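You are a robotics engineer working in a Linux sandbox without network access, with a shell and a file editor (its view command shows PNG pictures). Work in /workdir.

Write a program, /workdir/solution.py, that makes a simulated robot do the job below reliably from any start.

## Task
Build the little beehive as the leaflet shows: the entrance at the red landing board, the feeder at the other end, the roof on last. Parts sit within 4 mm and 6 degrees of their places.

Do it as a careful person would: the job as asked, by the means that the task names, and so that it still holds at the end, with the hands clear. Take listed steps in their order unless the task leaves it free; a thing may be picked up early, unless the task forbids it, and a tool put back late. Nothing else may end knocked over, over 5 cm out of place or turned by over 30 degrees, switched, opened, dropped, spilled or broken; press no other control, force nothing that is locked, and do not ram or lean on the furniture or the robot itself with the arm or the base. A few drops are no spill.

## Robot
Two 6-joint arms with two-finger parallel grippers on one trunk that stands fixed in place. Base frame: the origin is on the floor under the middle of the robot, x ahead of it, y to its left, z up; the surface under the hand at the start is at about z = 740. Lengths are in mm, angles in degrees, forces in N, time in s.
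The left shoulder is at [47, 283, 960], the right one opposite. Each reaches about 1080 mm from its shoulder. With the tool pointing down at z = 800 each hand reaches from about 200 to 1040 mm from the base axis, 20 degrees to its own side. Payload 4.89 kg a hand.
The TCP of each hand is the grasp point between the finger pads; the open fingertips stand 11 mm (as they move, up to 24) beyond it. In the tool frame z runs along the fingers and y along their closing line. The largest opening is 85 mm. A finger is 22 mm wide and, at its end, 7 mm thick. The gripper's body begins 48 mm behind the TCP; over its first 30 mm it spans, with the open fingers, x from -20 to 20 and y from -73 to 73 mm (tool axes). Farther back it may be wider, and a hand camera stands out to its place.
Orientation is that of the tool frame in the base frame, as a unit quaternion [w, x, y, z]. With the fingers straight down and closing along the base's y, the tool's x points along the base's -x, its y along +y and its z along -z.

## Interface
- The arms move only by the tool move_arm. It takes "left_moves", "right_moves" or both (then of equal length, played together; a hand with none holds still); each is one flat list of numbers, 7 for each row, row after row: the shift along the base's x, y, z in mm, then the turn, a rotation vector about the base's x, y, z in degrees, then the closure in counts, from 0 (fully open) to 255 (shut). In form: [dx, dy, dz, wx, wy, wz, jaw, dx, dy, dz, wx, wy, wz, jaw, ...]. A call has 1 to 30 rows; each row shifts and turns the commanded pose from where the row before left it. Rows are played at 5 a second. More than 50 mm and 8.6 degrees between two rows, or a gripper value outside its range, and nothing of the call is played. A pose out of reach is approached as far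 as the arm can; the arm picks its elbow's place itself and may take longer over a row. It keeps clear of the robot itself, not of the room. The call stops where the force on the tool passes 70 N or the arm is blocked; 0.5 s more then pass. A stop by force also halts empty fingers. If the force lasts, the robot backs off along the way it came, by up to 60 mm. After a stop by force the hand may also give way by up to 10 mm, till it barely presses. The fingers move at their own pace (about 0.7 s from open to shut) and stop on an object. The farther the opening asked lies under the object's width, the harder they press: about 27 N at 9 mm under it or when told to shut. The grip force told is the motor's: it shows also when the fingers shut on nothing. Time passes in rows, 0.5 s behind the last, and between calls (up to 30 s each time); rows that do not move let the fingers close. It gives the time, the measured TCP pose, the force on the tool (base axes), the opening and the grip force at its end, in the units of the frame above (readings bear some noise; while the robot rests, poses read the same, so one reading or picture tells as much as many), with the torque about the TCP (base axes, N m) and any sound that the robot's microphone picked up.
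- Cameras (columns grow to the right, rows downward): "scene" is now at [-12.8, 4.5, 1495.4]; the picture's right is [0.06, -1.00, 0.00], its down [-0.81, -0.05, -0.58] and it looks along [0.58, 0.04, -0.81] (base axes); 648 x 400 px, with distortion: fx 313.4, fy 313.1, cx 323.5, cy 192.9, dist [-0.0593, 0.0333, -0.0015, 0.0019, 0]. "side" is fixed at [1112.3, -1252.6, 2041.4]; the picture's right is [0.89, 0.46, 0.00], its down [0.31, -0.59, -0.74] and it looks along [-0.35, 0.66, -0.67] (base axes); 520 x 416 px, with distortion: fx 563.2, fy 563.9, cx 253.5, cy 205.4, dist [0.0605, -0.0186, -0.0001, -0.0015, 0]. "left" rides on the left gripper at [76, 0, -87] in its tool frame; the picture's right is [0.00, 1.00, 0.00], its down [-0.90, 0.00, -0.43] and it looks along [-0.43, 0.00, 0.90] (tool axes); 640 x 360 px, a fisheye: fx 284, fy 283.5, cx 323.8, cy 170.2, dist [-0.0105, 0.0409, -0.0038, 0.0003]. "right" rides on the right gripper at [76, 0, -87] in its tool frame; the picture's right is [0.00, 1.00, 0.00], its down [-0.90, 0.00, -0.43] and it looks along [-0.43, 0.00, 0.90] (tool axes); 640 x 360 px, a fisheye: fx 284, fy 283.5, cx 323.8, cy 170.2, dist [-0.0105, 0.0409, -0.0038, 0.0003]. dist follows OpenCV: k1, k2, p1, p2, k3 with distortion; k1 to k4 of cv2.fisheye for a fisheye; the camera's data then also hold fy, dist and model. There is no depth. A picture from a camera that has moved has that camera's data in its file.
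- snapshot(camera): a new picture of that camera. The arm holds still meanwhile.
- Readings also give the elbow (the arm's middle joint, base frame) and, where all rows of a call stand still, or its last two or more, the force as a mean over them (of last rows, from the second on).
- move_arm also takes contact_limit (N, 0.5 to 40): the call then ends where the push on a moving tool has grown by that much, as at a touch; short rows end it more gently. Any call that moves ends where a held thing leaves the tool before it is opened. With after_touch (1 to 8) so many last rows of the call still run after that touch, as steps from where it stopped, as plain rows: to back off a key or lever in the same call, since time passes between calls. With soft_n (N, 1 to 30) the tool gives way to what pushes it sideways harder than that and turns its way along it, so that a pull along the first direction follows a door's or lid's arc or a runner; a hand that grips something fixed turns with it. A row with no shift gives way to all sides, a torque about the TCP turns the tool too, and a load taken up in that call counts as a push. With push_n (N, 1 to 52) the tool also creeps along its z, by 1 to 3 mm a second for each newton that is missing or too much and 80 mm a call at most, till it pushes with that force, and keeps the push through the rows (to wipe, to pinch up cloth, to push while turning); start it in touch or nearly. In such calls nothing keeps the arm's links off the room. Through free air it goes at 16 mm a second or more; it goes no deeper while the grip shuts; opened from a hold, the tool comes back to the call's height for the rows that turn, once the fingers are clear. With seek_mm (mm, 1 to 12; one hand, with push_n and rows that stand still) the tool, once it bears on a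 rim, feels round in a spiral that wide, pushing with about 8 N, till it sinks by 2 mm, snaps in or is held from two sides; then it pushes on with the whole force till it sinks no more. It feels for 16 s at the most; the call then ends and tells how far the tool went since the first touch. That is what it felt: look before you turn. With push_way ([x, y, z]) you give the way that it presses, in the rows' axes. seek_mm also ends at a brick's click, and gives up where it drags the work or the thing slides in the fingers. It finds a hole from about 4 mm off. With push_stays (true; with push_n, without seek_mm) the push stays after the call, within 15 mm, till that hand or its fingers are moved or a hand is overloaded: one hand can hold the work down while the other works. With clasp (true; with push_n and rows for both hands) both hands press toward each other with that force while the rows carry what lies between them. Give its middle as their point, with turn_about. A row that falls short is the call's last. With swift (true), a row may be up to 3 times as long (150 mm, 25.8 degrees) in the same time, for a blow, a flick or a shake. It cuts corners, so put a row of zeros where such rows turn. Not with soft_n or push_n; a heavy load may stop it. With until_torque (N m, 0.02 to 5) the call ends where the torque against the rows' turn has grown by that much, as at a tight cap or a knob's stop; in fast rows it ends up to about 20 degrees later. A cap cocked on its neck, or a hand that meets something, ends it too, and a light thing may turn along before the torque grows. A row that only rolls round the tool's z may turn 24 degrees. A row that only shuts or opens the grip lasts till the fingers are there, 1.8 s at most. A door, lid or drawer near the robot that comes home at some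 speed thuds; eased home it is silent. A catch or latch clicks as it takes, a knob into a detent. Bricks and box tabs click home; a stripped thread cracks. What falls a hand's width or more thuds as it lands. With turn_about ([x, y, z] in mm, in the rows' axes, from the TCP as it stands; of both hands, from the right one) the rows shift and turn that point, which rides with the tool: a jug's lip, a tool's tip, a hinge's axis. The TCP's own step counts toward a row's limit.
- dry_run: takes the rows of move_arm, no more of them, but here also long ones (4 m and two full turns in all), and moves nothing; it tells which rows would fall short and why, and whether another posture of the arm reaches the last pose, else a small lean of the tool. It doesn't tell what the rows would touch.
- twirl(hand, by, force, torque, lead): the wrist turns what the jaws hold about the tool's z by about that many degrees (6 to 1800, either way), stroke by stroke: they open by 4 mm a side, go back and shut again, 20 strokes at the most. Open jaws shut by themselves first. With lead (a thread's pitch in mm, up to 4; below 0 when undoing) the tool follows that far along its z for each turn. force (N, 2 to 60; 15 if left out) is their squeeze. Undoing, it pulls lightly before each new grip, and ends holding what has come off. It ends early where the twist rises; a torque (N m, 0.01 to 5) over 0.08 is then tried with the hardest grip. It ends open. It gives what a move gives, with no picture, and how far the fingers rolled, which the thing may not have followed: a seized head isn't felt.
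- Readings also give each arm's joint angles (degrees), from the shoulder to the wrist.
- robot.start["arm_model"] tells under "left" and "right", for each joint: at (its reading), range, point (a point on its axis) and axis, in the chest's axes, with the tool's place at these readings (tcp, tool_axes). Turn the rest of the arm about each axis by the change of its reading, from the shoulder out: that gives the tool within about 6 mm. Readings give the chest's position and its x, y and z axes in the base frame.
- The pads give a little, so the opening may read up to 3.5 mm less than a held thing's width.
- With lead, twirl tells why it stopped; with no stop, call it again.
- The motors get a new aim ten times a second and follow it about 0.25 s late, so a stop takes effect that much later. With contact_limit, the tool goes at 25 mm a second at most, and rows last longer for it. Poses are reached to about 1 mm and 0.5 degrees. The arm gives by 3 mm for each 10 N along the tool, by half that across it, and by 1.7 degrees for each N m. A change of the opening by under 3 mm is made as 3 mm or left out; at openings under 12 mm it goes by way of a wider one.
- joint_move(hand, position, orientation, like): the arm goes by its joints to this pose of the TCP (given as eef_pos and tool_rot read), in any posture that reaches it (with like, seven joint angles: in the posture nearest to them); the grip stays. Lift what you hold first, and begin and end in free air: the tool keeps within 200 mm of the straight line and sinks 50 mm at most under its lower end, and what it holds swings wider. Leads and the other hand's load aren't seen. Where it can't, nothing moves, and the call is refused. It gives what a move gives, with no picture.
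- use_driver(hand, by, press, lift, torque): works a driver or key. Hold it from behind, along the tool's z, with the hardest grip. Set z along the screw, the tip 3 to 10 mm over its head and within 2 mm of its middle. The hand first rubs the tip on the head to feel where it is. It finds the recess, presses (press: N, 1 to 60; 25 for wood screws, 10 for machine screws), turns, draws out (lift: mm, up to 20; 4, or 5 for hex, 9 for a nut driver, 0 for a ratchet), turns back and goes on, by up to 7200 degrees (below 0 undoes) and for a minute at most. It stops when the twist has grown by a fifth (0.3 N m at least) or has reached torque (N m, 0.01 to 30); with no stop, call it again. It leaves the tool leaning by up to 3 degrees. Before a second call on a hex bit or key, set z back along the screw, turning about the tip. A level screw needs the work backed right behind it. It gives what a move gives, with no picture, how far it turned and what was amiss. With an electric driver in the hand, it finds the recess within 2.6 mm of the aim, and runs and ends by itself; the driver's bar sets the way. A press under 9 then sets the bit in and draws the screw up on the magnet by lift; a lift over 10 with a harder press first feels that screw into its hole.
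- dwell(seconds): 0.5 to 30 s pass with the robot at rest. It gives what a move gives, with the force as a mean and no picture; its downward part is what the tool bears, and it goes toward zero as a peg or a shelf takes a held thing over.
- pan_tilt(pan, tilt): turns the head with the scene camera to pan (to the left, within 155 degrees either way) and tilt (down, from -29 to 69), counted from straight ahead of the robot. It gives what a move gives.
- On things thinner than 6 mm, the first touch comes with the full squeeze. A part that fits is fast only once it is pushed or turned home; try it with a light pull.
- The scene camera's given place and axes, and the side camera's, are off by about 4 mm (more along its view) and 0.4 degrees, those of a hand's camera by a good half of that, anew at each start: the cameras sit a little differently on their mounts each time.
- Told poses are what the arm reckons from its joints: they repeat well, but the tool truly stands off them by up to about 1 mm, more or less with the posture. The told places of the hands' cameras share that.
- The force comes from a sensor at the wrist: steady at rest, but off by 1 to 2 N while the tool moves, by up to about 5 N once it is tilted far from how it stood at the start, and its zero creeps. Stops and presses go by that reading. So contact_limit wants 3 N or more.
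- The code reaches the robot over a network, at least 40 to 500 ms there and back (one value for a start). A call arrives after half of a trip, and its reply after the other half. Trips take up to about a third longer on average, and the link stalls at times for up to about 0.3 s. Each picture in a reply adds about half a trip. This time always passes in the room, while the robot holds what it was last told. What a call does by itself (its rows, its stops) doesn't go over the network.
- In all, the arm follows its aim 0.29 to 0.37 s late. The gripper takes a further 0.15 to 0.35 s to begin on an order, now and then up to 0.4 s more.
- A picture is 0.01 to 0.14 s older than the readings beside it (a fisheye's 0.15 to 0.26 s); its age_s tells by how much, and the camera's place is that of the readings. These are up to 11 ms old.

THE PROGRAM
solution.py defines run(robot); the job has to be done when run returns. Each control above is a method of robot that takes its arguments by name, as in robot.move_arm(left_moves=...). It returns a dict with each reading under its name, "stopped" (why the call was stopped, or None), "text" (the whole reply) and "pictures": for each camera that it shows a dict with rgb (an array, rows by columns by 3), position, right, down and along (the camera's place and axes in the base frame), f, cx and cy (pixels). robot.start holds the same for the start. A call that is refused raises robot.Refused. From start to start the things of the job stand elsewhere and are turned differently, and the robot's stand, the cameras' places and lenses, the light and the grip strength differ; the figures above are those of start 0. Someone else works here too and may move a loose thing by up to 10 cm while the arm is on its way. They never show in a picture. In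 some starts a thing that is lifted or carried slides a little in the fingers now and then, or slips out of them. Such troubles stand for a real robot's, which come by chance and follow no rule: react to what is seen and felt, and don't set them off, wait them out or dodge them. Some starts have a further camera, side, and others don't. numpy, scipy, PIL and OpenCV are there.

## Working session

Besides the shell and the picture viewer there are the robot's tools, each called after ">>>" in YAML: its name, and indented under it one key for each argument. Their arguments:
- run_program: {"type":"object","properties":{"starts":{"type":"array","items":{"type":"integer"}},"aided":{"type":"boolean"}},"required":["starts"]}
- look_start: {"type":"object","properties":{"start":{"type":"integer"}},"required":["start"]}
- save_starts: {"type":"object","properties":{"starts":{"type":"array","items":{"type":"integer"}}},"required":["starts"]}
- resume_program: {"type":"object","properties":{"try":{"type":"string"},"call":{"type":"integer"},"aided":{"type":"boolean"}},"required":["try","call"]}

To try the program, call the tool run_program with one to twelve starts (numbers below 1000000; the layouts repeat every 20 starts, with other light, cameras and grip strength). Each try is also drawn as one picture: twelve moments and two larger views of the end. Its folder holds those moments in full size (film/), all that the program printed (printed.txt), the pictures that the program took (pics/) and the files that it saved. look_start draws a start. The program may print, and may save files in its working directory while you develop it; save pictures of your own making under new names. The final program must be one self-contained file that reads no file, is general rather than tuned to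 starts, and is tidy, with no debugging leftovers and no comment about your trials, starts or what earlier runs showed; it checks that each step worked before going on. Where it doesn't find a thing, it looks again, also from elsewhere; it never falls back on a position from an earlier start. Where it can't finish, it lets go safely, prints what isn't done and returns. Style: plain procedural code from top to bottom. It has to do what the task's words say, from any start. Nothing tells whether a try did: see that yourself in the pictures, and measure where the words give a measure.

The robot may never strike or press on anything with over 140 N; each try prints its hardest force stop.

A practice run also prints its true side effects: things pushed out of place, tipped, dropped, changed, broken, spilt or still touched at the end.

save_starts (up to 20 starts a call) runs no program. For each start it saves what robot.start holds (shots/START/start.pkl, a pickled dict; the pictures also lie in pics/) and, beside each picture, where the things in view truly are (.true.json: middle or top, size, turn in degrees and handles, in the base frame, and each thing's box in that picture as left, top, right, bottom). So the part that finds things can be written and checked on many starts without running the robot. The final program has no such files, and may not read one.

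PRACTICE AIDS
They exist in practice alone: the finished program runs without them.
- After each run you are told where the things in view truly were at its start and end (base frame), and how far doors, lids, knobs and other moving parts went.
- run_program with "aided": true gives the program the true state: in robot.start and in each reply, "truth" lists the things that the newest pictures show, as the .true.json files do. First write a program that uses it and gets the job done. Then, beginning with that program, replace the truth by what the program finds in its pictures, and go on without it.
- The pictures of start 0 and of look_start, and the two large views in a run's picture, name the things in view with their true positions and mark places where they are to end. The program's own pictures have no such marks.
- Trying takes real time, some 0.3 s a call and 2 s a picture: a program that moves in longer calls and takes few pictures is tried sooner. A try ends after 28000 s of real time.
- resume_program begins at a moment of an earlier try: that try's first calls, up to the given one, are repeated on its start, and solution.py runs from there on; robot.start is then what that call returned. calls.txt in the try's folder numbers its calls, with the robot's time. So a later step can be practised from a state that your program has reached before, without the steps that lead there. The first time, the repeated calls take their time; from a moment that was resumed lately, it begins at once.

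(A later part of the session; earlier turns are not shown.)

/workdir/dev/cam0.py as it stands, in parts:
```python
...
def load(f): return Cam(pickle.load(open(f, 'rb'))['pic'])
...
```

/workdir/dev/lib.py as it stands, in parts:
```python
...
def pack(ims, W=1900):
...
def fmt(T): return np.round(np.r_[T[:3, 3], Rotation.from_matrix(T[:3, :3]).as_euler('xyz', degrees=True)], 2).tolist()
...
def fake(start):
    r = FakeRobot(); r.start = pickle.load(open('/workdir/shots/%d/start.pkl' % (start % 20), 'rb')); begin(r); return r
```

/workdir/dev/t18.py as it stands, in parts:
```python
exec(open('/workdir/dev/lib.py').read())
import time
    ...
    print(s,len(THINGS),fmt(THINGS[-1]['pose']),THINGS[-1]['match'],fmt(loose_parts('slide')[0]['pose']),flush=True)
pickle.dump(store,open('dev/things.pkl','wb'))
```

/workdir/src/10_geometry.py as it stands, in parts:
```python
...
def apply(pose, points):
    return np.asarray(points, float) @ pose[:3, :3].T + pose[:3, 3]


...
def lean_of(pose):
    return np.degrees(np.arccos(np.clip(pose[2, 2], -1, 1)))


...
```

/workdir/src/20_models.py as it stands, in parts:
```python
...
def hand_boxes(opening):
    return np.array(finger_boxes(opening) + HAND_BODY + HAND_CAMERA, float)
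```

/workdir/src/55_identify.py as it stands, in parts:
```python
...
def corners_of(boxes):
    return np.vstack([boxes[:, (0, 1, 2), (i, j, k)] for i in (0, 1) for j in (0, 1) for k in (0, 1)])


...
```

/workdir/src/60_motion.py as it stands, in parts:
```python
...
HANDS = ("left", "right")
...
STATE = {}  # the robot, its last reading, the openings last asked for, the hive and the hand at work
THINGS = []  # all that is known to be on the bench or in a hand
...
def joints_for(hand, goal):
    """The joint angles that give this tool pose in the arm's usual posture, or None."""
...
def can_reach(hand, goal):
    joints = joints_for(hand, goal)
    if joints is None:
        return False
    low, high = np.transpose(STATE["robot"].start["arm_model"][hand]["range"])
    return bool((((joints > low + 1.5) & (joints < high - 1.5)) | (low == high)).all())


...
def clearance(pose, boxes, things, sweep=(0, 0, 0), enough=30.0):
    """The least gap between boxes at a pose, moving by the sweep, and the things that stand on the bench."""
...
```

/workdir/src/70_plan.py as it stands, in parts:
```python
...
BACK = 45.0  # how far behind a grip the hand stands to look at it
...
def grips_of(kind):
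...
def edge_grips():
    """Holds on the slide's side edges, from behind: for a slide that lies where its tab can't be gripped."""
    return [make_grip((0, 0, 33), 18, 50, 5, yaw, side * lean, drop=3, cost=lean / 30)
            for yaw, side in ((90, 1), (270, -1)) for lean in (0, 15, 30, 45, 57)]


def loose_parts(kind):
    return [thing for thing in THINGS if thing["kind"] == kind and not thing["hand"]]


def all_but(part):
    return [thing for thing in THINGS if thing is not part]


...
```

```bash
cd /workdir; cat >> dev/lib.py <<'E'
def topmap(things, centre, half=220, sc=2, extra=()):
    im = np.full((int(2*half*sc),)*2+(3,), 255, np.uint8)
    def px(P): return np.c_[(half-(P[:, 1]-centre[1]))*sc, (half-(P[:, 0]-centre[0]))*sc].astype(np.int32)
    cols = {'slide': (0, 0, 255), 'feeder': (0, 160, 0), 'leaflet': (128, 128, 128), 'side wall': (255, 0, 0), 'floor': (0, 120, 200)}
    for pose, boxes, c in [(t['pose'], t['model']['boxes'], cols.get(t['kind'], (60, 80, 100))) for t in things if t['kind'] != 'table' and not t['hand']]+[(p, b, (255, 0, 255)) for p, b in extra]:
        for b in boxes: cv2.polylines(im, [cv2.convexHull(px(apply(pose, corners_of(b[None]))))], True, c, 1, cv2.LINE_AA)
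    return im
def why(pose, opening, obstacles):
    b = hand_boxes(opening)
    return [(t['kind'], round(g, 1), round(g2, 1)) for t in obstacles for g, g2 in [(clearance(pose, b, [t], -BACK*pose[:3, 2]), clearance(pose, b, [t], (0, 0, 200)))] if min(g, g2) < 5]
E
cat > dev/t20.py <<'E'
exec(open('/workdir/dev/lib.py').read())
store=pickle.load(open('dev/things.pkl','rb')); ims=[]
for s in (0,2,1,14,11,12):
    th=store[s]; fake(s); THINGS[:]=th; STATE.update(hive=th[0],working='left')
    sl=loose_parts('slide')[0]; ims.append(topmap(THINGS,sl['pose'][:2,3],150,2))
    if s in (0,2,1):
      for g in edge_grips():
        p=sl['pose']@g['pose']; print(s,fmt(g['pose'])[3:],'lean %.0f'%(180-lean_of(p)),[(k,float(a),float(b)) for k,a,b in why(p,g['opening'],all_but(sl))],[can_reach(h,p) for h in HANDS])
    if s==2:
      sl=loose_parts('roof')[0]; print(fmt(sl['pose']))
      for g in grips_of('roof'):
        p=sl['pose']@g['pose']; print(s,why(p,g['opening'],all_but(sl)),[joints_for(h,p) for h in HANDS])
cv2.imwrite('v/a.png',pack(ims))
E
python dev/t20.py
```

```text
0 [-180.0, 0.0, -90.0] lean 56 [('floor', -10.5, -10.5), ('table', -12.9, -12.9), ('side wall', 0.1, -0.3), ('side wall', -18.1, -1.5), ('rack', -4.2, -4.2), ('entrance wall', -37.1, -37.1), ('rack', -20.9, -20.9)] [True, True]
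0 [-180.0, -15.0, -90.0] lean 41 [('floor', -7.3, -7.3), ('table', 4.5, 4.5), ('side wall', 1.1, 5.8), ('side wall', -0.9, 1.4), ('entrance wall', -24.1, -24.1)] [True, True]
0 [-180.0, -30.0, -90.0] lean 26 [('floor', -4.8, -4.8), ('entrance wall', -22.4, -16.8)] [True, True]
0 [-180.0, -45.0, -90.0] lean 11 [('floor', -2.8, -2.8), ('entrance wall', 4.4, 4.7)] [True, True]
0 [-180.0, -57.0, -90.0] lean 2 [('floor', -1.6, -1.6)] [True, True]
0 [180.0, 0.0, 90.0] lean 56 [('floor', -10.5, -10.5), ('table', 3.9, 3.9), ('side wall', 0.1, -0.3), ('side wall', -18.1, -1.5), ('entrance wall', -37.1, -37.1)] [True, True]
0 [180.0, 15.0, 90.0] lean 41 [('floor', -7.3, -7.3), ('table', 4.5, 4.5), ('side wall', 1.1, 5.8), ('side wall', -0.9, 1.4), ('entrance wall', -25.9, -13.8)] [True, True]
0 [180.0, 30.0, 90.0] lean 26 [('floor', -4.8, -4.8)] [True, True]
0 [180.0, 45.0, 90.0] lean 11 [('floor', -2.8, -2.8)] [True, True]
0 [180.0, 57.0, 90.0] lean 2 [('floor', -1.6, -1.6)] [True, True]
2 [-180.0, 0.0, -90.0] lean 57 [('table', -14.4, -14.4), ('frame', -19.9, -19.9), ('frame', -37.8, -37.8), ('frame', -14.8, -14.8), ('frame', -31.6, -44.3), ('rack', -27.2, -27.2), ('rack', -43.2, -41.7), ('rack', -16.6, -16.6), ('rack', -49.4, -49.2), ('rack', -8.2, -8.2), ('feeder', -32.7, -16.2)] [False, True]
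2 [-180.0, -15.0, -90.0] lean 42 [('frame', -9.0, 17.5), ('frame', -26.1, -18.7), ('frame', -26.2, -26.2), ('rack', -14.0, -14.0), ('rack', -24.6, -24.6), ('rack', -6.1, 7.9), ('rack', -40.6, -37.6), ('feeder', -16.3, -15.0)] [False, True]
2 [-180.0, -30.0, -90.0] lean 27 [('frame', -16.7, -7.2), ('frame', -23.2, -25.0), ('rack', -12.8, -12.8), ('rack', -17.7, -17.7), ('rack', -19.1, -19.1), ('feeder', 2.3, 2.3)] [False, True]
2 [-180.0, -45.0, -90.0] lean 12 [('frame', -19.5, -19.5), ('rack', -17.8, -17.8), ('rack', -19.4, -19.4)] [True, True]
2 [-180.0, -57.0, -90.0] lean 2 [('frame', 0.4, 0.4), ('rack', -1.1, -1.1), ('rack', -1.4, -1.4)] [True, True]
2 [180.0, 0.0, 90.0] lean 57 [('table', 5.0, 5.0), ('frame', -19.9, -19.9), ('frame', -37.8, -37.8), ('frame', -14.8, -14.8), ('frame', -31.6, -44.3), ('rack', -27.2, -27.2), ('rack', -43.2, -41.7), ('rack', -16.6, -16.6), ('rack', -49.4, -49.2), ('rack', -8.2, -8.2), ('feeder', -32.7, -16.2)] [False, True]
2 [180.0, 15.0, 90.0] lean 42 [('frame', -17.7, 0.5), ('frame', -26.2, -32.3), ('rack', -16.1, -6.2), ('rack', -24.6, -24.6), ('rack', 2.7, 21.0), ('rack', -40.6, -37.6), ('feeder', -16.3, -15.0)] [False, True]
2 [180.0, 30.0, 90.0] lean 27 [('frame', -11.9, -11.9), ('rack', -19.9, -19.9), ('rack', -25.6, -25.6), ('feeder', 2.3, 2.3)] [False, True]
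2 [180.0, 45.0, 90.0] lean 12 [('rack', -16.9, -16.9)] [True, True]
2 [180.0, 57.0, 90.0] lean 2 [('rack', -3.4, -3.4)] [True, True]
[798.02, -157.68, 737.2, -0.14, 0.05, 90.81]
2 [('leaflet', np.float64(-49.6), np.float64(-66.5))] [None, array([  9.74,  50.37,   0.  ,  68.35, 118.86,  90.07, -81.07])]
2 [('leaflet', np.float64(-51.9), np.float64(-67.6))] [None, array([  4.72,  48.59,   0.  ,  73.21, 122.99,  75.1 , -85.96])]
2 [('leaflet', np.float64(-52.0), np.float64(-67.6))] [array([ 26.12,  70.95,   0.  ,  30.  , 108.03,  76.68, 117.74]), array([ 14.55,  53.62,   0.  ,  61.99, 112.1 , 104.65, -75.79])]
2 [('leaflet', np.float64(-49.6), np.float64(-66.5))] [None, array([  9.74,  50.37,   0.  ,  68.35, 118.86,  90.07,  98.93])]
2 [('leaflet', np.float64(-52.0), np.float64(-67.6))] [array([ 26.12,  70.95,   0.  ,  30.  , 108.03,  76.68, -62.26]), array([ 14.55,  53.62,   0.  ,  61.99, 112.1 , 104.65, 104.21])]
2 [('leaflet', np.float64(-51.9), np.float64(-67.6))] [None, array([  4.72,  48.59,   0.  ,  73.21, 122.99,  75.1 ,  94.04])]
1 [-180.0, 0.0, -90.0] lean 20 [('post', -16.7, -16.7), ('post', -31.5, -31.5), ('post rack', -0.3, -0.3)] [True, True]
1 [-180.0, -15.0, -90.0] lean 5 [('post', -7.4, -6.3), ('post', -14.6, -14.6), ('post rack', 2.1, 2.1)] [True, True]
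1 [-180.0, -30.0, -90.0] lean 10 [('post', -4.0, -4.0), ('post rack', 1.8, 1.8)] [True, True]
1 [-180.0, -45.0, -90.0] lean 25 [('post', 2.3, 2.3), ('post rack', 0.9, 0.9)] [True, True]
1 [-180.0, -57.0, -90.0] lean 37 [('post rack', 0.8, 0.8)] [True, True]
1 [180.0, 0.0, 90.0] lean 20 [('post', -16.7, -16.7), ('post', -31.5, -31.5), ('post rack', -0.3, -0.3)] [True, True]
1 [180.0, 15.0, 90.0] lean 5 [('post', -7.4, -6.3), ('post', -14.7, -14.7), ('post rack', 2.1, 2.1)] [True, True]
1 [180.0, 30.0, 90.0] lean 10 [('post', -9.3, -9.3), ('post rack', 1.8, 1.8)] [True, True]
1 [180.0, 45.0, 90.0] lean 25 [('post rack', 0.9, 0.9)] [True, True]
1 [180.0, 57.0, 90.0] lean 37 [('post rack', 0.8, 0.8)] [True, True]
```

View /workdir/v/a.png

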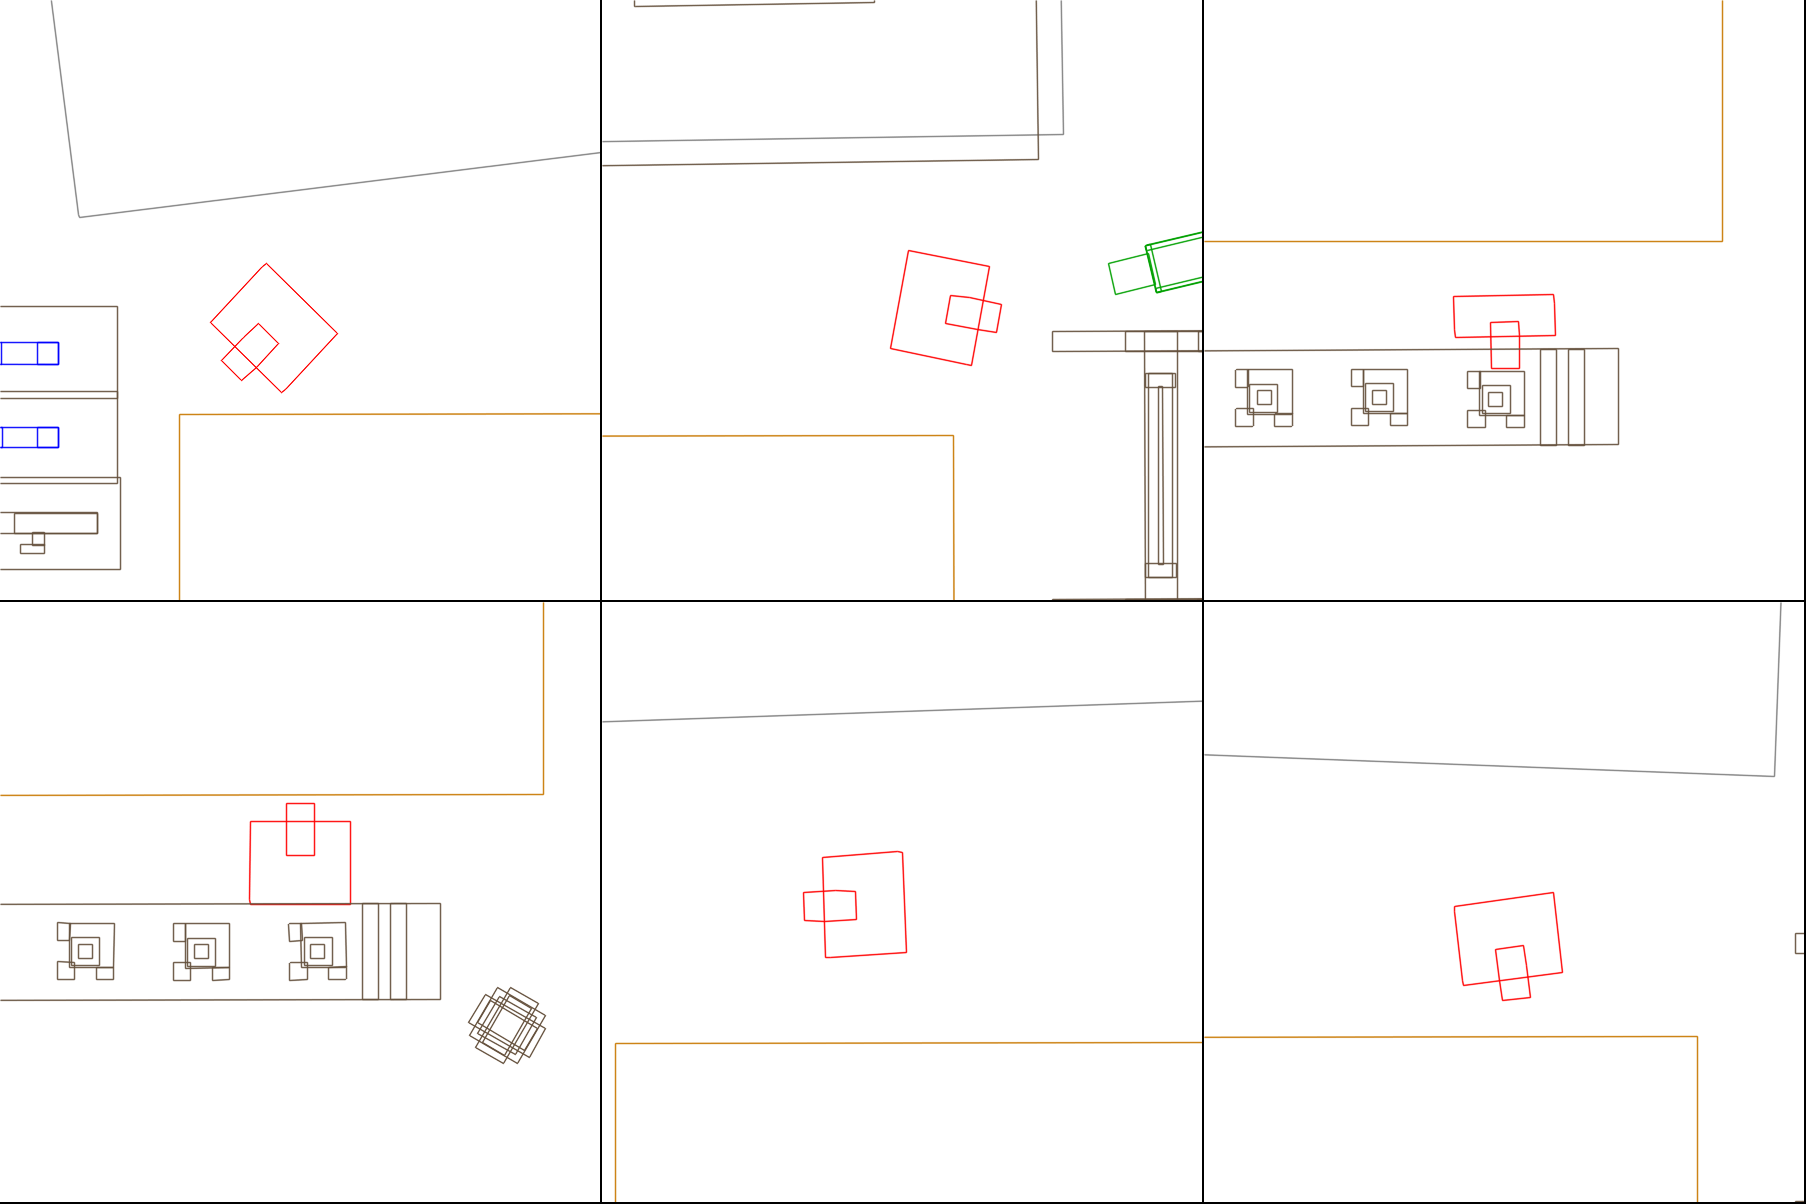

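```bash
cd /workdir; ls; wc -l src/*.py; cat src/00_head.py src/10_geometry.py src/20_models.py
```

```text
__pycache__
dev
pics
runs
shots
solution.py
src
start0
v
   12 src/00_head.py
  148 src/10_geometry.py
   93 src/20_models.py
   61 src/30_camera.py
  165 src/40_fit.py
   96 src/50_find.py
  116 src/55_identify.py
  163 src/60_motion.py
   97 src/70_plan.py
  118 src/75_survey.py
  214 src/80_job.py
 1283 total
"""Builds the little beehive of the leaflet.

The robot surveys the bench with its hand cameras, calibrates them on the floor board and
then fits the parts in the leaflet's order. Each part is found by its colour and outline,
measured again in the fingers, lowered under a force limit and checked in a picture.
Poses are 4 x 4 matrices in the base frame; lengths are in mm, angles in degrees.
"""
import cv2
import numpy as np
from scipy.spatial.transform import Rotation, Slerp


# ---------------------------------------------------------------- geometry

def vec(*values):
    return np.array(values, float)


def unit(v):
    return v / np.linalg.norm(v)


def shift(x=0.0, y=0.0, z=0.0):
    pose = np.eye(4)
    pose[:3, 3] = x, y, z
    return pose


def turn(x=0.0, y=0.0, z=0.0):
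    """The pose that turns by this rotation vector, in degrees."""
    pose = np.eye(4)
    pose[:3, :3] = cv2.Rodrigues(np.radians(vec(x, y, z)))[0]
    return pose


def inv(pose):
    return np.linalg.inv(pose)


def apply(pose, points):
    return np.asarray(points, float) @ pose[:3, :3].T + pose[:3, 3]


def nudge(step):
    """The pose of a small step: three shifts in mm, three turns in degrees."""
    return shift(*step[:3]) @ turn(*step[3:])


def step_of(pose):
    return np.r_[pose[:3, 3], Rotation.from_matrix(pose[:3, :3]).as_rotvec(degrees=True)]


def distance(pose, other):
    return np.linalg.norm(pose[:3, 3] - other[:3, 3])


def yaw_of(pose):
    return np.degrees(np.arctan2(pose[1, 0], pose[0, 0]))


def lean_of(pose):
    return np.degrees(np.arccos(np.clip(pose[2, 2], -1, 1)))


def upright(pose):
    return shift(*pose[:3, 3]) @ turn(z=yaw_of(pose))


def wrap(angle):
    return (angle + 180) % 360 - 180


def box(x0, x1, y0, y1, z0, z1):
    return [sorted((x0, x1)), sorted((y0, y1)), sorted((z0, z1))]


def slab(width, depth, z0, z1, x=0.0, y=0.0):
    return box(x - width / 2, x + width / 2, y - depth / 2, y + depth / 2, z0, z1)


def depth_outside(boxes, points):
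    """How far each point lies from the nearest box; below 0 inside one."""
    gap = np.maximum(boxes[:, :, 0] - points[:, None], points[:, None] - boxes[:, :, 1])
    return (np.linalg.norm(np.maximum(gap, 0), axis=2) + np.minimum(gap.max(2), 0)).min(1)


def first_hit(boxes, starts, rays):
    """How far each ray goes until it enters a box; infinite if it meets none."""
    rays = np.where(np.abs(rays) < 1e-9, 1e-9, rays)[..., None, :]
    near = (boxes[:, :, 0] + 0.1 - starts[..., None, :]) / rays
    far = (boxes[:, :, 1] - 0.1 - starts[..., None, :]) / rays
    enter = np.maximum(np.minimum(near, far).max(-1), 0)
    return np.where(enter < np.maximum(near, far).min(-1), enter, np.inf).min(-1)


def separation(pose, boxes, other_pose, other_boxes, sweep):
    """The least gap between two sets of boxes while the first moves by the sweep; below 0 if they overlap."""
    own, other = pose[:3, :3].T, other_pose[:3, :3].T
    axes = np.vstack([own, other, np.cross(np.vstack([own, sweep])[:, None], np.vstack([own, other])).reshape(-1, 3)])
    length = np.linalg.norm(axes, axis=1)
    axes = (axes[length > 0.02] / length[length > 0.02, None]).T
    middles = (apply(pose, boxes.mean(2)) + sweep / 2) @ axes
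    radii = np.ptp(boxes, axis=2) @ np.abs(own @ axes) / 2 + np.abs(sweep @ axes) / 2
    other_middles = apply(other_pose, other_boxes.mean(2)) @ axes
    other_radii = np.ptp(other_boxes, axis=2) @ np.abs(other @ axes) / 2
    return (np.abs(middles[:, None] - other_middles) - radii[:, None] - other_radii).max(2).min()


def line(a, b, spacing=2.5):
    """Rows of point and direction along a straight edge."""
    a, b = vec(*a), vec(*b)
    length = np.linalg.norm(b - a)
    count = int(np.clip(round(length / spacing), 1, 8 + length / 8))
    along = (np.arange(count) + 0.5) / count
    if length > 6:
        along = (1 + along * (length - 2)) / length
    return np.c_[a + along[:, None] * (b - a), np.tile((b - a) / length, (count, 1))]


def outline(width, depth, z, x=0.0, y=0.0, spacing=2.5):
    corners = [(x + i * width / 2, y + j * depth / 2, z) for i, j in ((1, 1), (-1, 1), (-1, -1), (1, -1))]
    return np.vstack([line(corners[i - 1], corners[i], spacing) for i in range(4)])


def circle(radius, z, x=0.0, y=0.0):
    a = np.linspace(0, 2 * np.pi, int(8 + 2 * radius), endpoint=False)
    return np.c_[x + radius * np.cos(a), y + radius * np.sin(a), z + 0 * a, -np.sin(a), np.cos(a), 0 * a]


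def box_edges(boxes):
    """Samples of the convex edges of a union of boxes."""
    found = []
    for limits in boxes:
        for axis in range(3):
            a, b = (axis + 1) % 3, (axis + 2) % 3
            for i, j in ((0, 0), (0, 1), (1, 0), (1, 1)):
                ends = limits.T.copy()
                ends[:, a], ends[:, b] = limits[a, i], limits[b, j]
                edge = line(*ends)
                filled = 0
                for da, db in ((1, 1), (1, -1), (-1, 1), (-1, -1)):
                    probe = edge[:, :3].copy()
                    probe[:, a] += 0.2 * da
                    probe[:, b] += 0.2 * db
                    filled = filled + (depth_outside(boxes, probe) <= 0)
                found.append(edge[filled == 1])
    return np.vstack(found)


def disc(radius, z0, z1):
    """Boxes that together come close to an upright cylinder."""
    return [slab(2 * radius * a, 2 * radius * b, z0, z1) for a, b in ((0.97, 0.45), (0.77, 0.77), (0.45, 0.97))]


def shape(boxes, marks=(), plain=()):
    """A model: boxes with their edges, further edges (marks), and boxes without edges (plain)."""
    edges = [box_edges(np.array(boxes, float))] if len(boxes) else []
    return {"boxes": np.array(list(boxes) + list(plain), float), "edges": np.vstack([np.zeros((0, 6))] + edges + list(marks))}


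# ---------------------------------------------------------------- the kit and the hand
# The hive's frame lies on the floor board, midway between the mortises, x toward the entrance.
# Each part's frame lies at the middle of its foot, x along its length and z up.

FLOOR_HEIGHT = 24.0
HALF_LENGTH, HALF_WIDTH = 118.0, 67.0  # from the hive's middle to a post's
WALL_HEIGHT = 110.0
NOTCHES = (-90.0, -54.0, -18.0, 18.0, 54.0, 90.0)
NOTCH_DEPTH = 9.5
CORNERS = ((1, 1), (-1, 1), (-1, -1), (1, -1))
MORTISES = [outline(14.6, 14.6, 0, i * HALF_LENGTH, j * HALF_WIDTH, 1.5) for i, j in CORNERS]

RAILS = [box(s * 20, s * 32, -15, -11, 0, 32) for s in (-1, 1)] + [box(s * 26, s * 32, -11, -5, 0, 32) for s in (-1, 1)]
POST_SLOTS = (-33.0, -91.0, -149.0, -207.0)  # from the slide's holder

MODELS = {
    "floor": shape([], MORTISES + [outline(305.5, 174, 0, 14.75), outline(26.5, 169, 0, 153.1)],
                   [slab(305.5, 174, -FLOOR_HEIGHT, 0, 14.75)]),
    "landing board": shape([slab(26.5, 169, -1, 0)]),
    "post": shape([box(-8, 14, -8, 14, 0, 110), box(-14, -8, 5.5, 14, 0, 110), box(5.5, 14, -14, -8, 0, 110),
                   box(-14, -5.5, -14, -5.5, 0, 110)], plain=[slab(14, 14, -16, 0), slab(7, 7, 110, 119)]),
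    "side wall": shape([slab(219, 10, 0, WALL_HEIGHT - NOTCH_DEPTH)]
                       + [slab(18.3, 10, 0, WALL_HEIGHT, x) for x in (-72, -36, 0, 36, 72)]
                       + [box(s * 98.8, s * 109.5, -5, 5, 0, WALL_HEIGHT) for s in (-1, 1)]),
    "plain wall": shape([slab(117, 10, 0, WALL_HEIGHT)]),
    "entrance wall": shape([slab(117, 10, 11, WALL_HEIGHT)]
                           + [box(s * 17, s * 58.5, -5, 5, 0, 11) for s in (-1, 1)] + RAILS),
    "rails": shape(RAILS, plain=[slab(117, 10, 0, WALL_HEIGHT)]),
    "slide": shape([slab(50, 4.5, 0, 46), box(-7, 7, -19.5, -2, 26.5, 46)]),
    "feeder": shape([slab(103, 2.2, 0, 94, 0, s * 10.9) for s in (-1, 1)]
                    + [slab(2.2, 24, 0, 94, s * 50.4) for s in (-1, 1)]
                    + [slab(103, 24, 0, 2)] + [box(s * 51.5, s * 72, -8, 8, 85, 94) for s in (-1, 1)]),
    "frame": shape([slab(144, 16, 83, 92)],
                   plain=[slab(102, 12, 0, 6), slab(89, 2, 6, 83)] + [slab(7, 15, 6, 83, s * 47.5) for s in (-1, 1)]),
    "crown board": shape([slab(264, 162, 0, 8)] + [slab(264, 8, 8, 24, 0, s * 77) for s in (-1, 1)]
                         + [slab(8, 162, 8, 24, s * 128) for s in (-1, 1)]
                         + [slab(14, 146, 8, 24, s * 52) for s in (-1, 1)], [circle(15.2, 8)]),
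    "cork": shape([], [circle(18.9, 21.2), circle(18.9, 8.8)], disc(18, 9, 21) + disc(14, 0, 9)),
    "roof": shape([slab(281.5, 179.5, 0, 36.5), slab(120, 20, 36.5, 58.5)]),
    "post rack": shape([box(s * 3, s * 11, -24, 24, 0, 20) for s in (-1, 1)],
                       [outline(14.6, 14.6, 0, x, 0, 1.5) for x in POST_SLOTS] + [outline(261, 48, 0, -102.5)],
                       [slab(261, 48, -18, 0, -102.5)]),
    "rack": shape([]),
    "leaflet": shape([slab(421, 2, 0, 297)]),
    "leaflet's foot": shape([], [line((-210, -1, 0), (210, -1, 0))], [slab(421, 2, 0, 30)]),
    "table": shape([], plain=[slab(3000, 3000, -40, 0)]),
}

# For each kind of part: how many there are, its colour, the heights of its foot over the table in its rack
# or standing free, and the rack's boxes around it.
KINDS = {
    "post": (4, "wood", (18,), []),
    "side wall": (2, "blue", (8,), [slab(278, 46, -8, 0)]),
    "plain wall": (1, "yellow", (8,), [slab(140, 46, -8, 0)]),
    "entrance wall": (1, "yellow", (8,), [slab(140, 46, -8, 0)]),
    "frame": (5, "wood", (14,), [slab(10, 108, -14, 91, s * 67) for s in (-1, 1)]),
    "feeder": (1, "green", (12, 0), []),
    "crown board": (1, "wood", (0,), []),
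    "roof": (1, "grey", (0,), []),
    "cork": (1, "wood", (0,), []),
    "slide": (1, "red", (18,), []),
}

HAND_BODY = ([box(-20, 20, -40, 40, -95, -48), box(-57, -30, -20, 20, -114, -70)] + disc(40, -200, -82)
             + disc(55, -300, -190))
HAND_CAMERA = [box(58, 94, -16, 16, -106, -72), box(30, 70, -12, 12, -114, -94)]


def tip_reach(opening):
    """How far the fingertips stand beyond the TCP at this opening."""
    swing = 5.8 + opening / 2
    return -32.6 + np.sqrt(57.0 ** 2 - (swing - 12.0) ** 2)


def finger_boxes(opening):
    half, tip = opening / 2, tip_reach(opening)
    boxes = []
    for s in (-1, 1):
        boxes += [box(-11, 11, s * half, s * (half + 7.5), tip - 37.5, tip),
                  box(-11, 11, s * half, s * (half + 14), tip - 50, tip - 6.5),
                  box(-14, 14, s * half, s * (half + 32), tip - 55, tip - 36)]
        for part in np.linspace(0, 0.75, 4):
            inner = half * (1 - part - 0.25)
            outer = (half + 32) + (part + 0.25) * (max(half + 32, 66) - half - 32)
            low = tip - 52
            boxes.append(box(-20, 20, s * inner, s * outer, low + (-75 - low) * (part + 0.25), low + (-75 - low) * part))
    return boxes


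def hand_boxes(opening):
    return np.array(finger_boxes(opening) + HAND_BODY + HAND_CAMERA, float)
```

```bash
cd /workdir; cat src/30_camera.py src/40_fit.py src/50_find.py
```

```text
# ---------------------------------------------------------------- cameras

CAMERA_ON_TOOL = shift(75.7, 0, -87) @ turn(z=90) @ turn(x=-25.5)
MOUNT = {"left": np.eye(4), "right": np.eye(4), "scene": np.eye(4)}  # corrections of the told camera poses


def make_view(camera, picture, tcp=None, opening=85.0):
    """A picture made ready for measuring. A hand camera is placed by its tool, whose position is tcp."""
    axes = np.array([picture["right"], picture["down"], picture["along"]], float).T
    told, tool = shift(*picture["position"]), None
    told[:3, :3] = Rotation.from_matrix(axes).as_matrix()
    if tcp is not None:
        tool = told @ inv(CAMERA_ON_TOOL)
        tool[:3, 3] = tcp
        told = tool @ CAMERA_ON_TOOL
    rgb = cv2.GaussianBlur(picture["rgb"].astype(np.float32) / 255, (0, 0), 0.7)
    return {"camera": camera, "told": told, "tool": tool, "opening": opening, "rgb": rgb,
            "lab": cv2.cvtColor(rgb, cv2.COLOR_RGB2Lab) * np.float32([1, 1.3, 1.3]),
            "focal": vec(picture["f"], picture.get("fy", picture["f"])),
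            "centre": vec(picture["cx"], picture["cy"]),
            "dist": vec(*picture["dist"]), "fisheye": picture["model"] == "fisheye"}


def eye_of(view):
    return view["told"] @ MOUNT[view["camera"]]


def to_pixels(view, points):
    """The pixels of points given in the camera's own frame."""
    k = view["dist"]
    if view["fisheye"]:
        radius = np.hypot(points[..., 0], points[..., 1]) + 1e-9
        angle = np.arctan2(radius, points[..., 2])
        a2 = np.minimum(angle, 1.5) ** 2
        flat = points[..., :2] * (angle * (1 + a2 * (k[0] + a2 * (k[1] + a2 * (k[2] + a2 * k[3])))) / radius)[..., None]
    else:
        x, y = (points[..., i] / np.maximum(points[..., 2], 1.0) for i in (0, 1))
        r2 = np.minimum(x * x + y * y, 3.0)
        radial = 1 + r2 * (k[0] + r2 * (k[1] + r2 * k[4]))
        flat = np.stack([x * radial + 2 * k[2] * x * y + k[3] * (r2 + 2 * x * x),
                         y * radial + 2 * k[3] * x * y + k[2] * (r2 + 2 * y * y)], -1)
    return flat * view["focal"] + view["centre"]


def project(view, points):
    return to_pixels(view, apply(inv(eye_of(view)), points))


def in_picture(view, pixels, margin=4):
    size = vec(*view["rgb"].shape[1::-1])
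    inside = ((pixels > margin) & (pixels < size - 1 - margin)).all(-1)
    if view["fisheye"]:
        inside &= np.linalg.norm(pixels - view["centre"], axis=-1) < 1.06 * view["focal"][0]
    return inside


def sample(image, pixels):
    maps = pixels.astype(np.float32)
    return cv2.remap(image, maps[..., 0], maps[..., 1], cv2.INTER_LINEAR)


# ---------------------------------------------------------------- fitting models to the edges in pictures
# A thing is a dict with its kind, its model and its pose; while "hand" is set, the pose is in that tool's frame.

def make_thing(kind, pose):
    return {"kind": kind, "model": MODELS[kind], "pose": pose, "hand": None}


def pose_in(view, thing):
    return view["tool"] @ thing["pose"] if thing["hand"] else thing["pose"]


def hidden(view, points, things):
    """Which points the things or the hand's own fingers hide in this view."""
    eye = eye_of(view)[:3, 3]
    solids = [(pose_in(view, t), t["model"]["boxes"]) for t in things if t["hand"] in (None, view["camera"])]
    if view["tool"] is not None:
        fingers = np.array(finger_boxes(view["opening"]) + HAND_BODY[:1] + HAND_BODY[2:5], float)
        solids.append((view["tool"], fingers + vec(-0.7, 0.7)))
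    length = np.linalg.norm(points - eye, axis=1)
    rays, covered = (points - eye) / length[:, None], np.zeros(len(points), bool)
    for pose, boxes in solids:
        start, turned = apply(inv(pose), eye), rays @ pose[:3, :3]
        bounds = np.array([[boxes[:, :, 0].min(0), boxes[:, :, 1].max(0)]]).transpose(0, 2, 1)
        near = ~covered & (first_hit(bounds, start, turned) < length)
        covered[near] = first_hit(boxes, start, turned[near]) < length[near]
    return covered


def edge_profiles(view, thing, others, reach):
    """The thing's visible edge samples, with the picture's edge strength across each of them."""
    pose, edges = pose_in(view, thing), thing["model"]["edges"]
    points = apply(pose, edges[:, :3])
    pixels = project(view, points)
    along = project(view, points + edges[:, 3:] @ pose[:3, :3].T) - pixels
    scale = view["focal"][0] / np.linalg.norm(points - eye_of(view)[:3, 3], axis=1)
    keep = in_picture(view, pixels) & (np.linalg.norm(along, axis=1) > 0.25 * scale)
    keep[keep] = ~hidden(view, points[keep], [thing] + [t for t in others if t is not thing])
    if keep.sum() < 3:
        return None
    pixels, along = pixels[keep], along[keep] / np.linalg.norm(along[keep], axis=1, keepdims=True)
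    normal = along[:, ::-1] * vec(-1, 1)
    across = np.arange(-reach - 1, reach + 1.1, 0.5)
    track = pixels[:, None] + across[None, :, None] * normal[:, None]
    colours = sum(sample(view["lab"], track + slip * along[:, None]) for slip in (-1.5, 0, 1.5)) / 3
    strength = np.linalg.norm(colours[:, 2:] - colours[:, :-2], axis=2)
    return {"view": view, "thing": thing, "local": edges[keep, :3], "index": np.flatnonzero(keep), "pixels": pixels,
            "normal": normal, "across": across[1:-1], "strength": strength, "scale": scale[keep]}


def edge_peaks(seen):
    """The sub-pixel places and the weights of the maxima of edge strength."""
    strength = seen["strength"]
    before, middle, after = strength[:, :-2], strength[:, 1:-1], strength[:, 2:]
    is_peak = (middle > before) & (middle >= after)
    bend = np.minimum(before - 2 * middle + after, -1e-6)
    seen["place"] = seen["across"][1:-1] + np.where(is_peak, 0.25 * (before - after) / bend, 0)
    seen["weight"] = is_peak * middle ** 2 / (middle ** 2 + 2.0 ** 2) * middle / (middle + 4)


def edge_offsets(seen, pose, eye):
    pixels = to_pixels(seen["view"], apply(inv(eye) @ pose, seen["local"]))
    return ((pixels - seen["pixels"]) * seen["normal"]).sum(1)


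def offset_slopes(seen, pivot=None):
    """How the edge samples move across their edges for a step of the thing about a pivot, or else of the camera."""
    pose, eye = pose_in(seen["view"], seen["thing"]), eye_of(seen["view"])
    steps = [nudge(0.05 * row) for row in np.eye(6)]
    if pivot is None:
        return np.stack([edge_offsets(seen, pose, eye @ s) for s in steps], 1) / 0.05
    return np.stack([edge_offsets(seen, pose @ pivot @ s @ inv(pivot), eye) for s in steps], 1) / 0.05


def pull(seen, offsets, width):
    """For each sample, the way to its likeliest edge and the trust in it."""
    miss = seen["place"] - offsets[:, None]
    liking = seen["weight"] * np.exp(-0.5 * (miss / width) ** 2)
    best = liking.argmax(1)[:, None]
    return np.take_along_axis(miss, best, 1)[:, 0], np.take_along_axis(liking, best, 1)[:, 0]


def search_step(seens, spread, pivot):
    """The step, within about the spread, that lays the most samples on edges."""
    rng = np.random.default_rng(1)
    slopes = np.vstack([offset_slopes(s, pivot) for s in seens])
    place, weight = (np.vstack([s[key] for s in seens]) for key in ("place", "weight"))
    chosen = rng.permutation(len(slopes))[:500]
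    slopes, place, weight = slopes[chosen], place[chosen], weight[chosen]
    across = seens[0]["across"]
    steps, rows = np.zeros((1, 6)), np.arange(len(slopes))
    for width, size, count in ((2.0, 1.0, 3000), (1.5, 0.3, 1500), (1.0, 0.12, 1000), (0.8, 0.05, 600)):
        table = (weight[:, None] * np.exp(-0.5 * ((place[:, None] - across[None, :, None]) / width) ** 2)).max(2)
        table[:, [0, -1]] = 0
        steps = np.vstack([steps, steps[rng.integers(len(steps), size=count)] + rng.normal(size=(count, 6)) * spread * size])
        cells = np.clip(np.rint((steps @ slopes.T - across[0]) * 2).astype(int), 0, len(across) - 1)
        score = table[rows, cells].mean(1) - 0.004 * ((steps / spread) ** 2).sum(1)
        steps = steps[np.argsort(-score)[:max(1, count // 60)]]
    return steps[0]


def gather(views, thing, others, reach):
    seens = [s for s in (edge_profiles(view, thing, others, reach) for view in views) if s]
    for seen in seens:
        edge_peaks(seen)
    return seens


def fit(thing, views, spread, others=(), pivot=np.eye(4), search=True):
    """Moves the thing's pose onto the edges in the views. The spread tells how far off it may be, along and
    about the axes of the pivot, a frame on the thing. Gives for each visible sample how well it lies on an edge."""
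    spread = np.maximum(vec(*spread), 1e-3)
    first = thing["pose"] @ pivot
    seens = gather(views, thing, others, 4)
    if seens and search:
        slopes = np.vstack([offset_slopes(s, pivot) for s in seens])
        reach = int(np.clip(2.5 * np.percentile(np.linalg.norm(slopes * spread, axis=1), 90), 4, 40))
        thing["pose"] = first @ nudge(search_step(gather(views, thing, others, reach), spread, pivot)) @ inv(pivot)
    for width in (1.5, 1.0, 0.8):
        seens = gather(views, thing, others, 4)
        if not seens:
            return np.zeros(1)
        slopes = [offset_slopes(s, pivot) for s in seens]
        step, so_far = np.zeros(6), step_of(inv(first) @ thing["pose"] @ pivot)
        for _ in range(5):
            lhs, rhs = np.diag(spread ** -2), -(so_far + step) / spread ** 2
            for seen, slope in zip(seens, slopes):
                miss, trust = pull(seen, slope @ step, width)
                lhs, rhs = lhs + (slope.T * trust) @ slope, rhs + (slope.T * trust) @ miss
            step = step + np.linalg.solve(lhs, rhs)
        thing["pose"] = thing["pose"] @ pivot @ nudge(step) @ inv(pivot)
    return np.concatenate([pull(s, slope @ step, 0.8)[1] for s, slope in zip(seens, slopes)])


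def calibrate(views, things, others=()):
    """Fits the things' poses and the hand cameras' mounts together."""
    hands = sorted({view["camera"] for view in views})
    spread = np.r_[np.tile([5, 5, 5, 0.5, 0.5, 0.5], len(hands)), np.tile([10, 10, 10, 0.05, 0.05, 5], len(things)),
                   np.tile([0.3, 0.3, 0.3, 0.02, 0.02, 0.02], len(views))]
    slack = np.zeros((len(views), 6))  # each view's own error
    for width in (3.0, 2.0, 1.5, 1.0, 0.8, 0.8):
        terms = []
        for v, view in enumerate(views):
            for t, thing in enumerate(things):
                for seen in gather([view], thing, list(things) + list(others), 8):
                    slope = np.zeros((len(seen["local"]), len(spread) // 6, 6))
                    slope[:, hands.index(view["camera"])] = slope[:, v - len(views)] = offset_slopes(seen)
                    slope[:, len(hands) + t] = offset_slopes(seen, np.eye(4))
                    terms.append((seen, slope.reshape(len(slope), -1)))
        so_far = np.r_[np.ravel([step_of(MOUNT[h]) for h in hands]), np.zeros(6 * (len(things) + len(views)))]
        step = np.r_[np.zeros(6 * (len(hands) + len(things))), slack.ravel()]
        for _ in range(5):
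            lhs, rhs = np.diag(spread ** -2), -(so_far + step) / spread ** 2
            for seen, slope in terms:
                miss, trust = pull(seen, slope @ step, width)
                lhs, rhs = lhs + (slope.T * trust) @ slope, rhs + (slope.T * trust) @ miss
            step = step + np.linalg.solve(lhs, rhs)
        steps = step.reshape(-1, 6)
        slack = steps[-len(views):]
        for hand, change in zip(hands, steps):
            MOUNT[hand] = MOUNT[hand] @ nudge(change)
        for thing, change in zip(things, steps[len(hands):]):
            thing["pose"] = thing["pose"] @ nudge(change)
    return slack


# ---------------------------------------------------------------- finding things by colour

COLOURS = {  # ranges of hue, saturation and value; a second range is for glaring light
    "red": [((-20, 14), (0.52, 2), (0.12, 2))],
    "wood": [((21, 42), (0.28, 0.76), (0.3, 2)), ((21, 62), (0.08, 0.5), (0.9, 2))],
    "yellow": [((39, 62), (0.58, 2), (0.3, 2)), ((44, 64), (0.35, 2), (0.9, 2))],
    "green": [((95, 165), (0.39, 2), (0.08, 2))],
    "blue": [((180, 230), (0.24, 2), (0.12, 2))],
    "grey": [((-90, 400), (-1, 0.3), (0.3, 2))],
    "white": [((-90, 400), (-1, 0.22), (0.3, 2))],
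}
CELL = 2.5  # the pitch of the search grid


def colour_mask(view, colour):
    """For each pixel, from 0 to 1, how well it has this colour."""
    if colour not in view:
        hsv = cv2.cvtColor(view["rgb"], cv2.COLOR_RGB2HSV)
        hsv[..., 0] = (hsv[..., 0] + 60) % 360 - 60
        within = [np.minimum(hsv - r[:, 0], r[:, 1] - hsv) / np.float32([4, 0.08, 0.1]) for r in np.float32(COLOURS[colour])]
        view[colour] = np.clip(0.5 + np.min(within, 3).max(0), 0, 1)
    return view[colour]


def clear_mask(view):
    """1 for the pixels that show the room, 0 for the lens's border and the hand's own fingers."""
    if "clear" not in view:
        rows, columns = np.indices(view["rgb"].shape[:2])
        view["clear"] = in_picture(view, np.stack([columns, rows], -1), 1).astype(np.float32)
        if view["tool"] is not None:
            for limits in finger_boxes(view["opening"]) + HAND_BODY[:1]:
                pixels = project(view, apply(view["tool"], box_edges(np.array([limits]) + vec(-2, 2))[:, :3]))
                cv2.fillConvexPoly(view["clear"], cv2.convexHull(pixels.astype(np.int32)), 0)
    return view["clear"]


def level_maps(views, colour, xs, ys, z):
    """Three maps of a level grid, as means over the views: the colour's share, and the edges' doubled direction."""
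    grid = np.stack(np.broadcast_arrays(xs[:, None], ys, z), -1)
    total, count = np.zeros((3,) + grid.shape[:2], np.float32), 0.7
    for view in views:
        pixels = project(view, grid)
        clear = cv2.erode(sample(clear_mask(view), pixels), None)
        lab = sample(view["lab"], pixels)
        dx, dy = (cv2.Sobel(lab, -1, *order, scale=0.25) for order in ((0, 1), (1, 0)))
        xx, yy, xy = (np.einsum("ijk,ijk->ij", a, b) for a, b in ((dx, dx), (dy, dy), (dx, dy)))
        weight = clear / (xx + yy + 8.0 ** 2)
        total += clear * sample(colour_mask(view, colour), pixels), weight * (yy - xx), weight * -2 * xy
        count = count + clear
    return total / count


def top_template(model, rest):
    """Points on the upper faces of a model in this resting pose, and samples of its upper edges."""
    size, up, rng = np.abs(model["boxes"]).max() * 1.5, rest[2, :3], np.random.default_rng(1)
    points = np.c_[rng.uniform(-size, size, (20000, 2)), np.full(20000, 500.0)]
    points[:, 2] -= first_hit(model["boxes"], apply(inv(rest), points), -up)
    lowest = points[:, 2].max() - 30
    edges = model["edges"][np.isinf(first_hit(model["boxes"] + vec(-0.5, 0.5), model["edges"][:, :3] + 2 * up, up))]
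    edges = np.c_[apply(rest, edges[:, :3]), edges[:, 3:] @ rest[:3, :3].T]
    edges = edges[(edges[:, 2] > lowest) & (np.abs(edges[:, 5]) < 0.7)]
    return points[points[:, 2] > lowest][:40], rng.permutation(edges)[:80]


def proposals(views, model, colour, rest, area, count):
    """The poses within the area, turned about z from the resting pose, that best suit the colour and the outline."""
    inner, edges = top_template(model, rest)
    points = np.vstack([inner, edges[:, :3]])
    radius = np.hypot(points[:, 0], points[:, 1]).max()
    border = int(radius / CELL) + 2
    xs, ys = (np.arange(low - border * CELL, high + border * CELL, CELL) for low, high in area[:2])
    levels, level = np.unique(np.round((points[:, 2] - points[:, 2].max()) / 6), return_inverse=True)
    maps = np.stack([level_maps(views, colour, xs, ys, area[2] + points[level == i, 2].mean()) for i in range(len(levels))], 1)
    stride = 1 if radius < 100 else 2
    likely = cv2.dilate((maps[0].max(0) > 0.45).astype(np.uint8), np.ones((7, 7)))
    i, j = border + stride * np.array(np.nonzero(likely[border:-border:stride, border:-border:stride]))
    shares, cosines, sines = maps.reshape(3, -1)
    yaws = np.arange(0, 360, min(10, 220 / radius))
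    scores = np.zeros((len(yaws), len(i)))
    for row, yaw in zip(scores, yaws):
        cells = np.rint(apply(turn(z=yaw), points)[:, :2] / CELL).astype(int)
        cells = (level * len(xs) + cells[:, 0]) * len(ys) + cells[:, 1]
        share = shares[(i * len(ys) + j)[:, None] + cells[:len(inner)]].mean(1)
        cells = (i * len(ys) + j)[share > 0.3, None] + cells[len(inner):]
        doubled = 2 * (np.arctan2(edges[:, 4], edges[:, 3]) + np.radians(yaw))
        row[share > 0.3] = share[share > 0.3] * (cosines[cells] @ np.cos(doubled) + sines[cells] @ np.sin(doubled)) / len(edges)
    best, found = scores.max(0), []
    while len(found) < count and len(best) and best.max() > 0.04:
        k = best.argmax()
        place = shift(xs[i[k]], ys[j[k]], area[2]) @ turn(z=yaws[scores[:, k].argmax()])
        found.append((best[k], place @ rest))
        local = apply(inv(place), np.c_[xs[i], ys[j], 0 * i])
        best[(np.abs(local[:, :2]) < np.abs(points[:, :2]).max(0) + 12).all(1)] = 0
    return found
```

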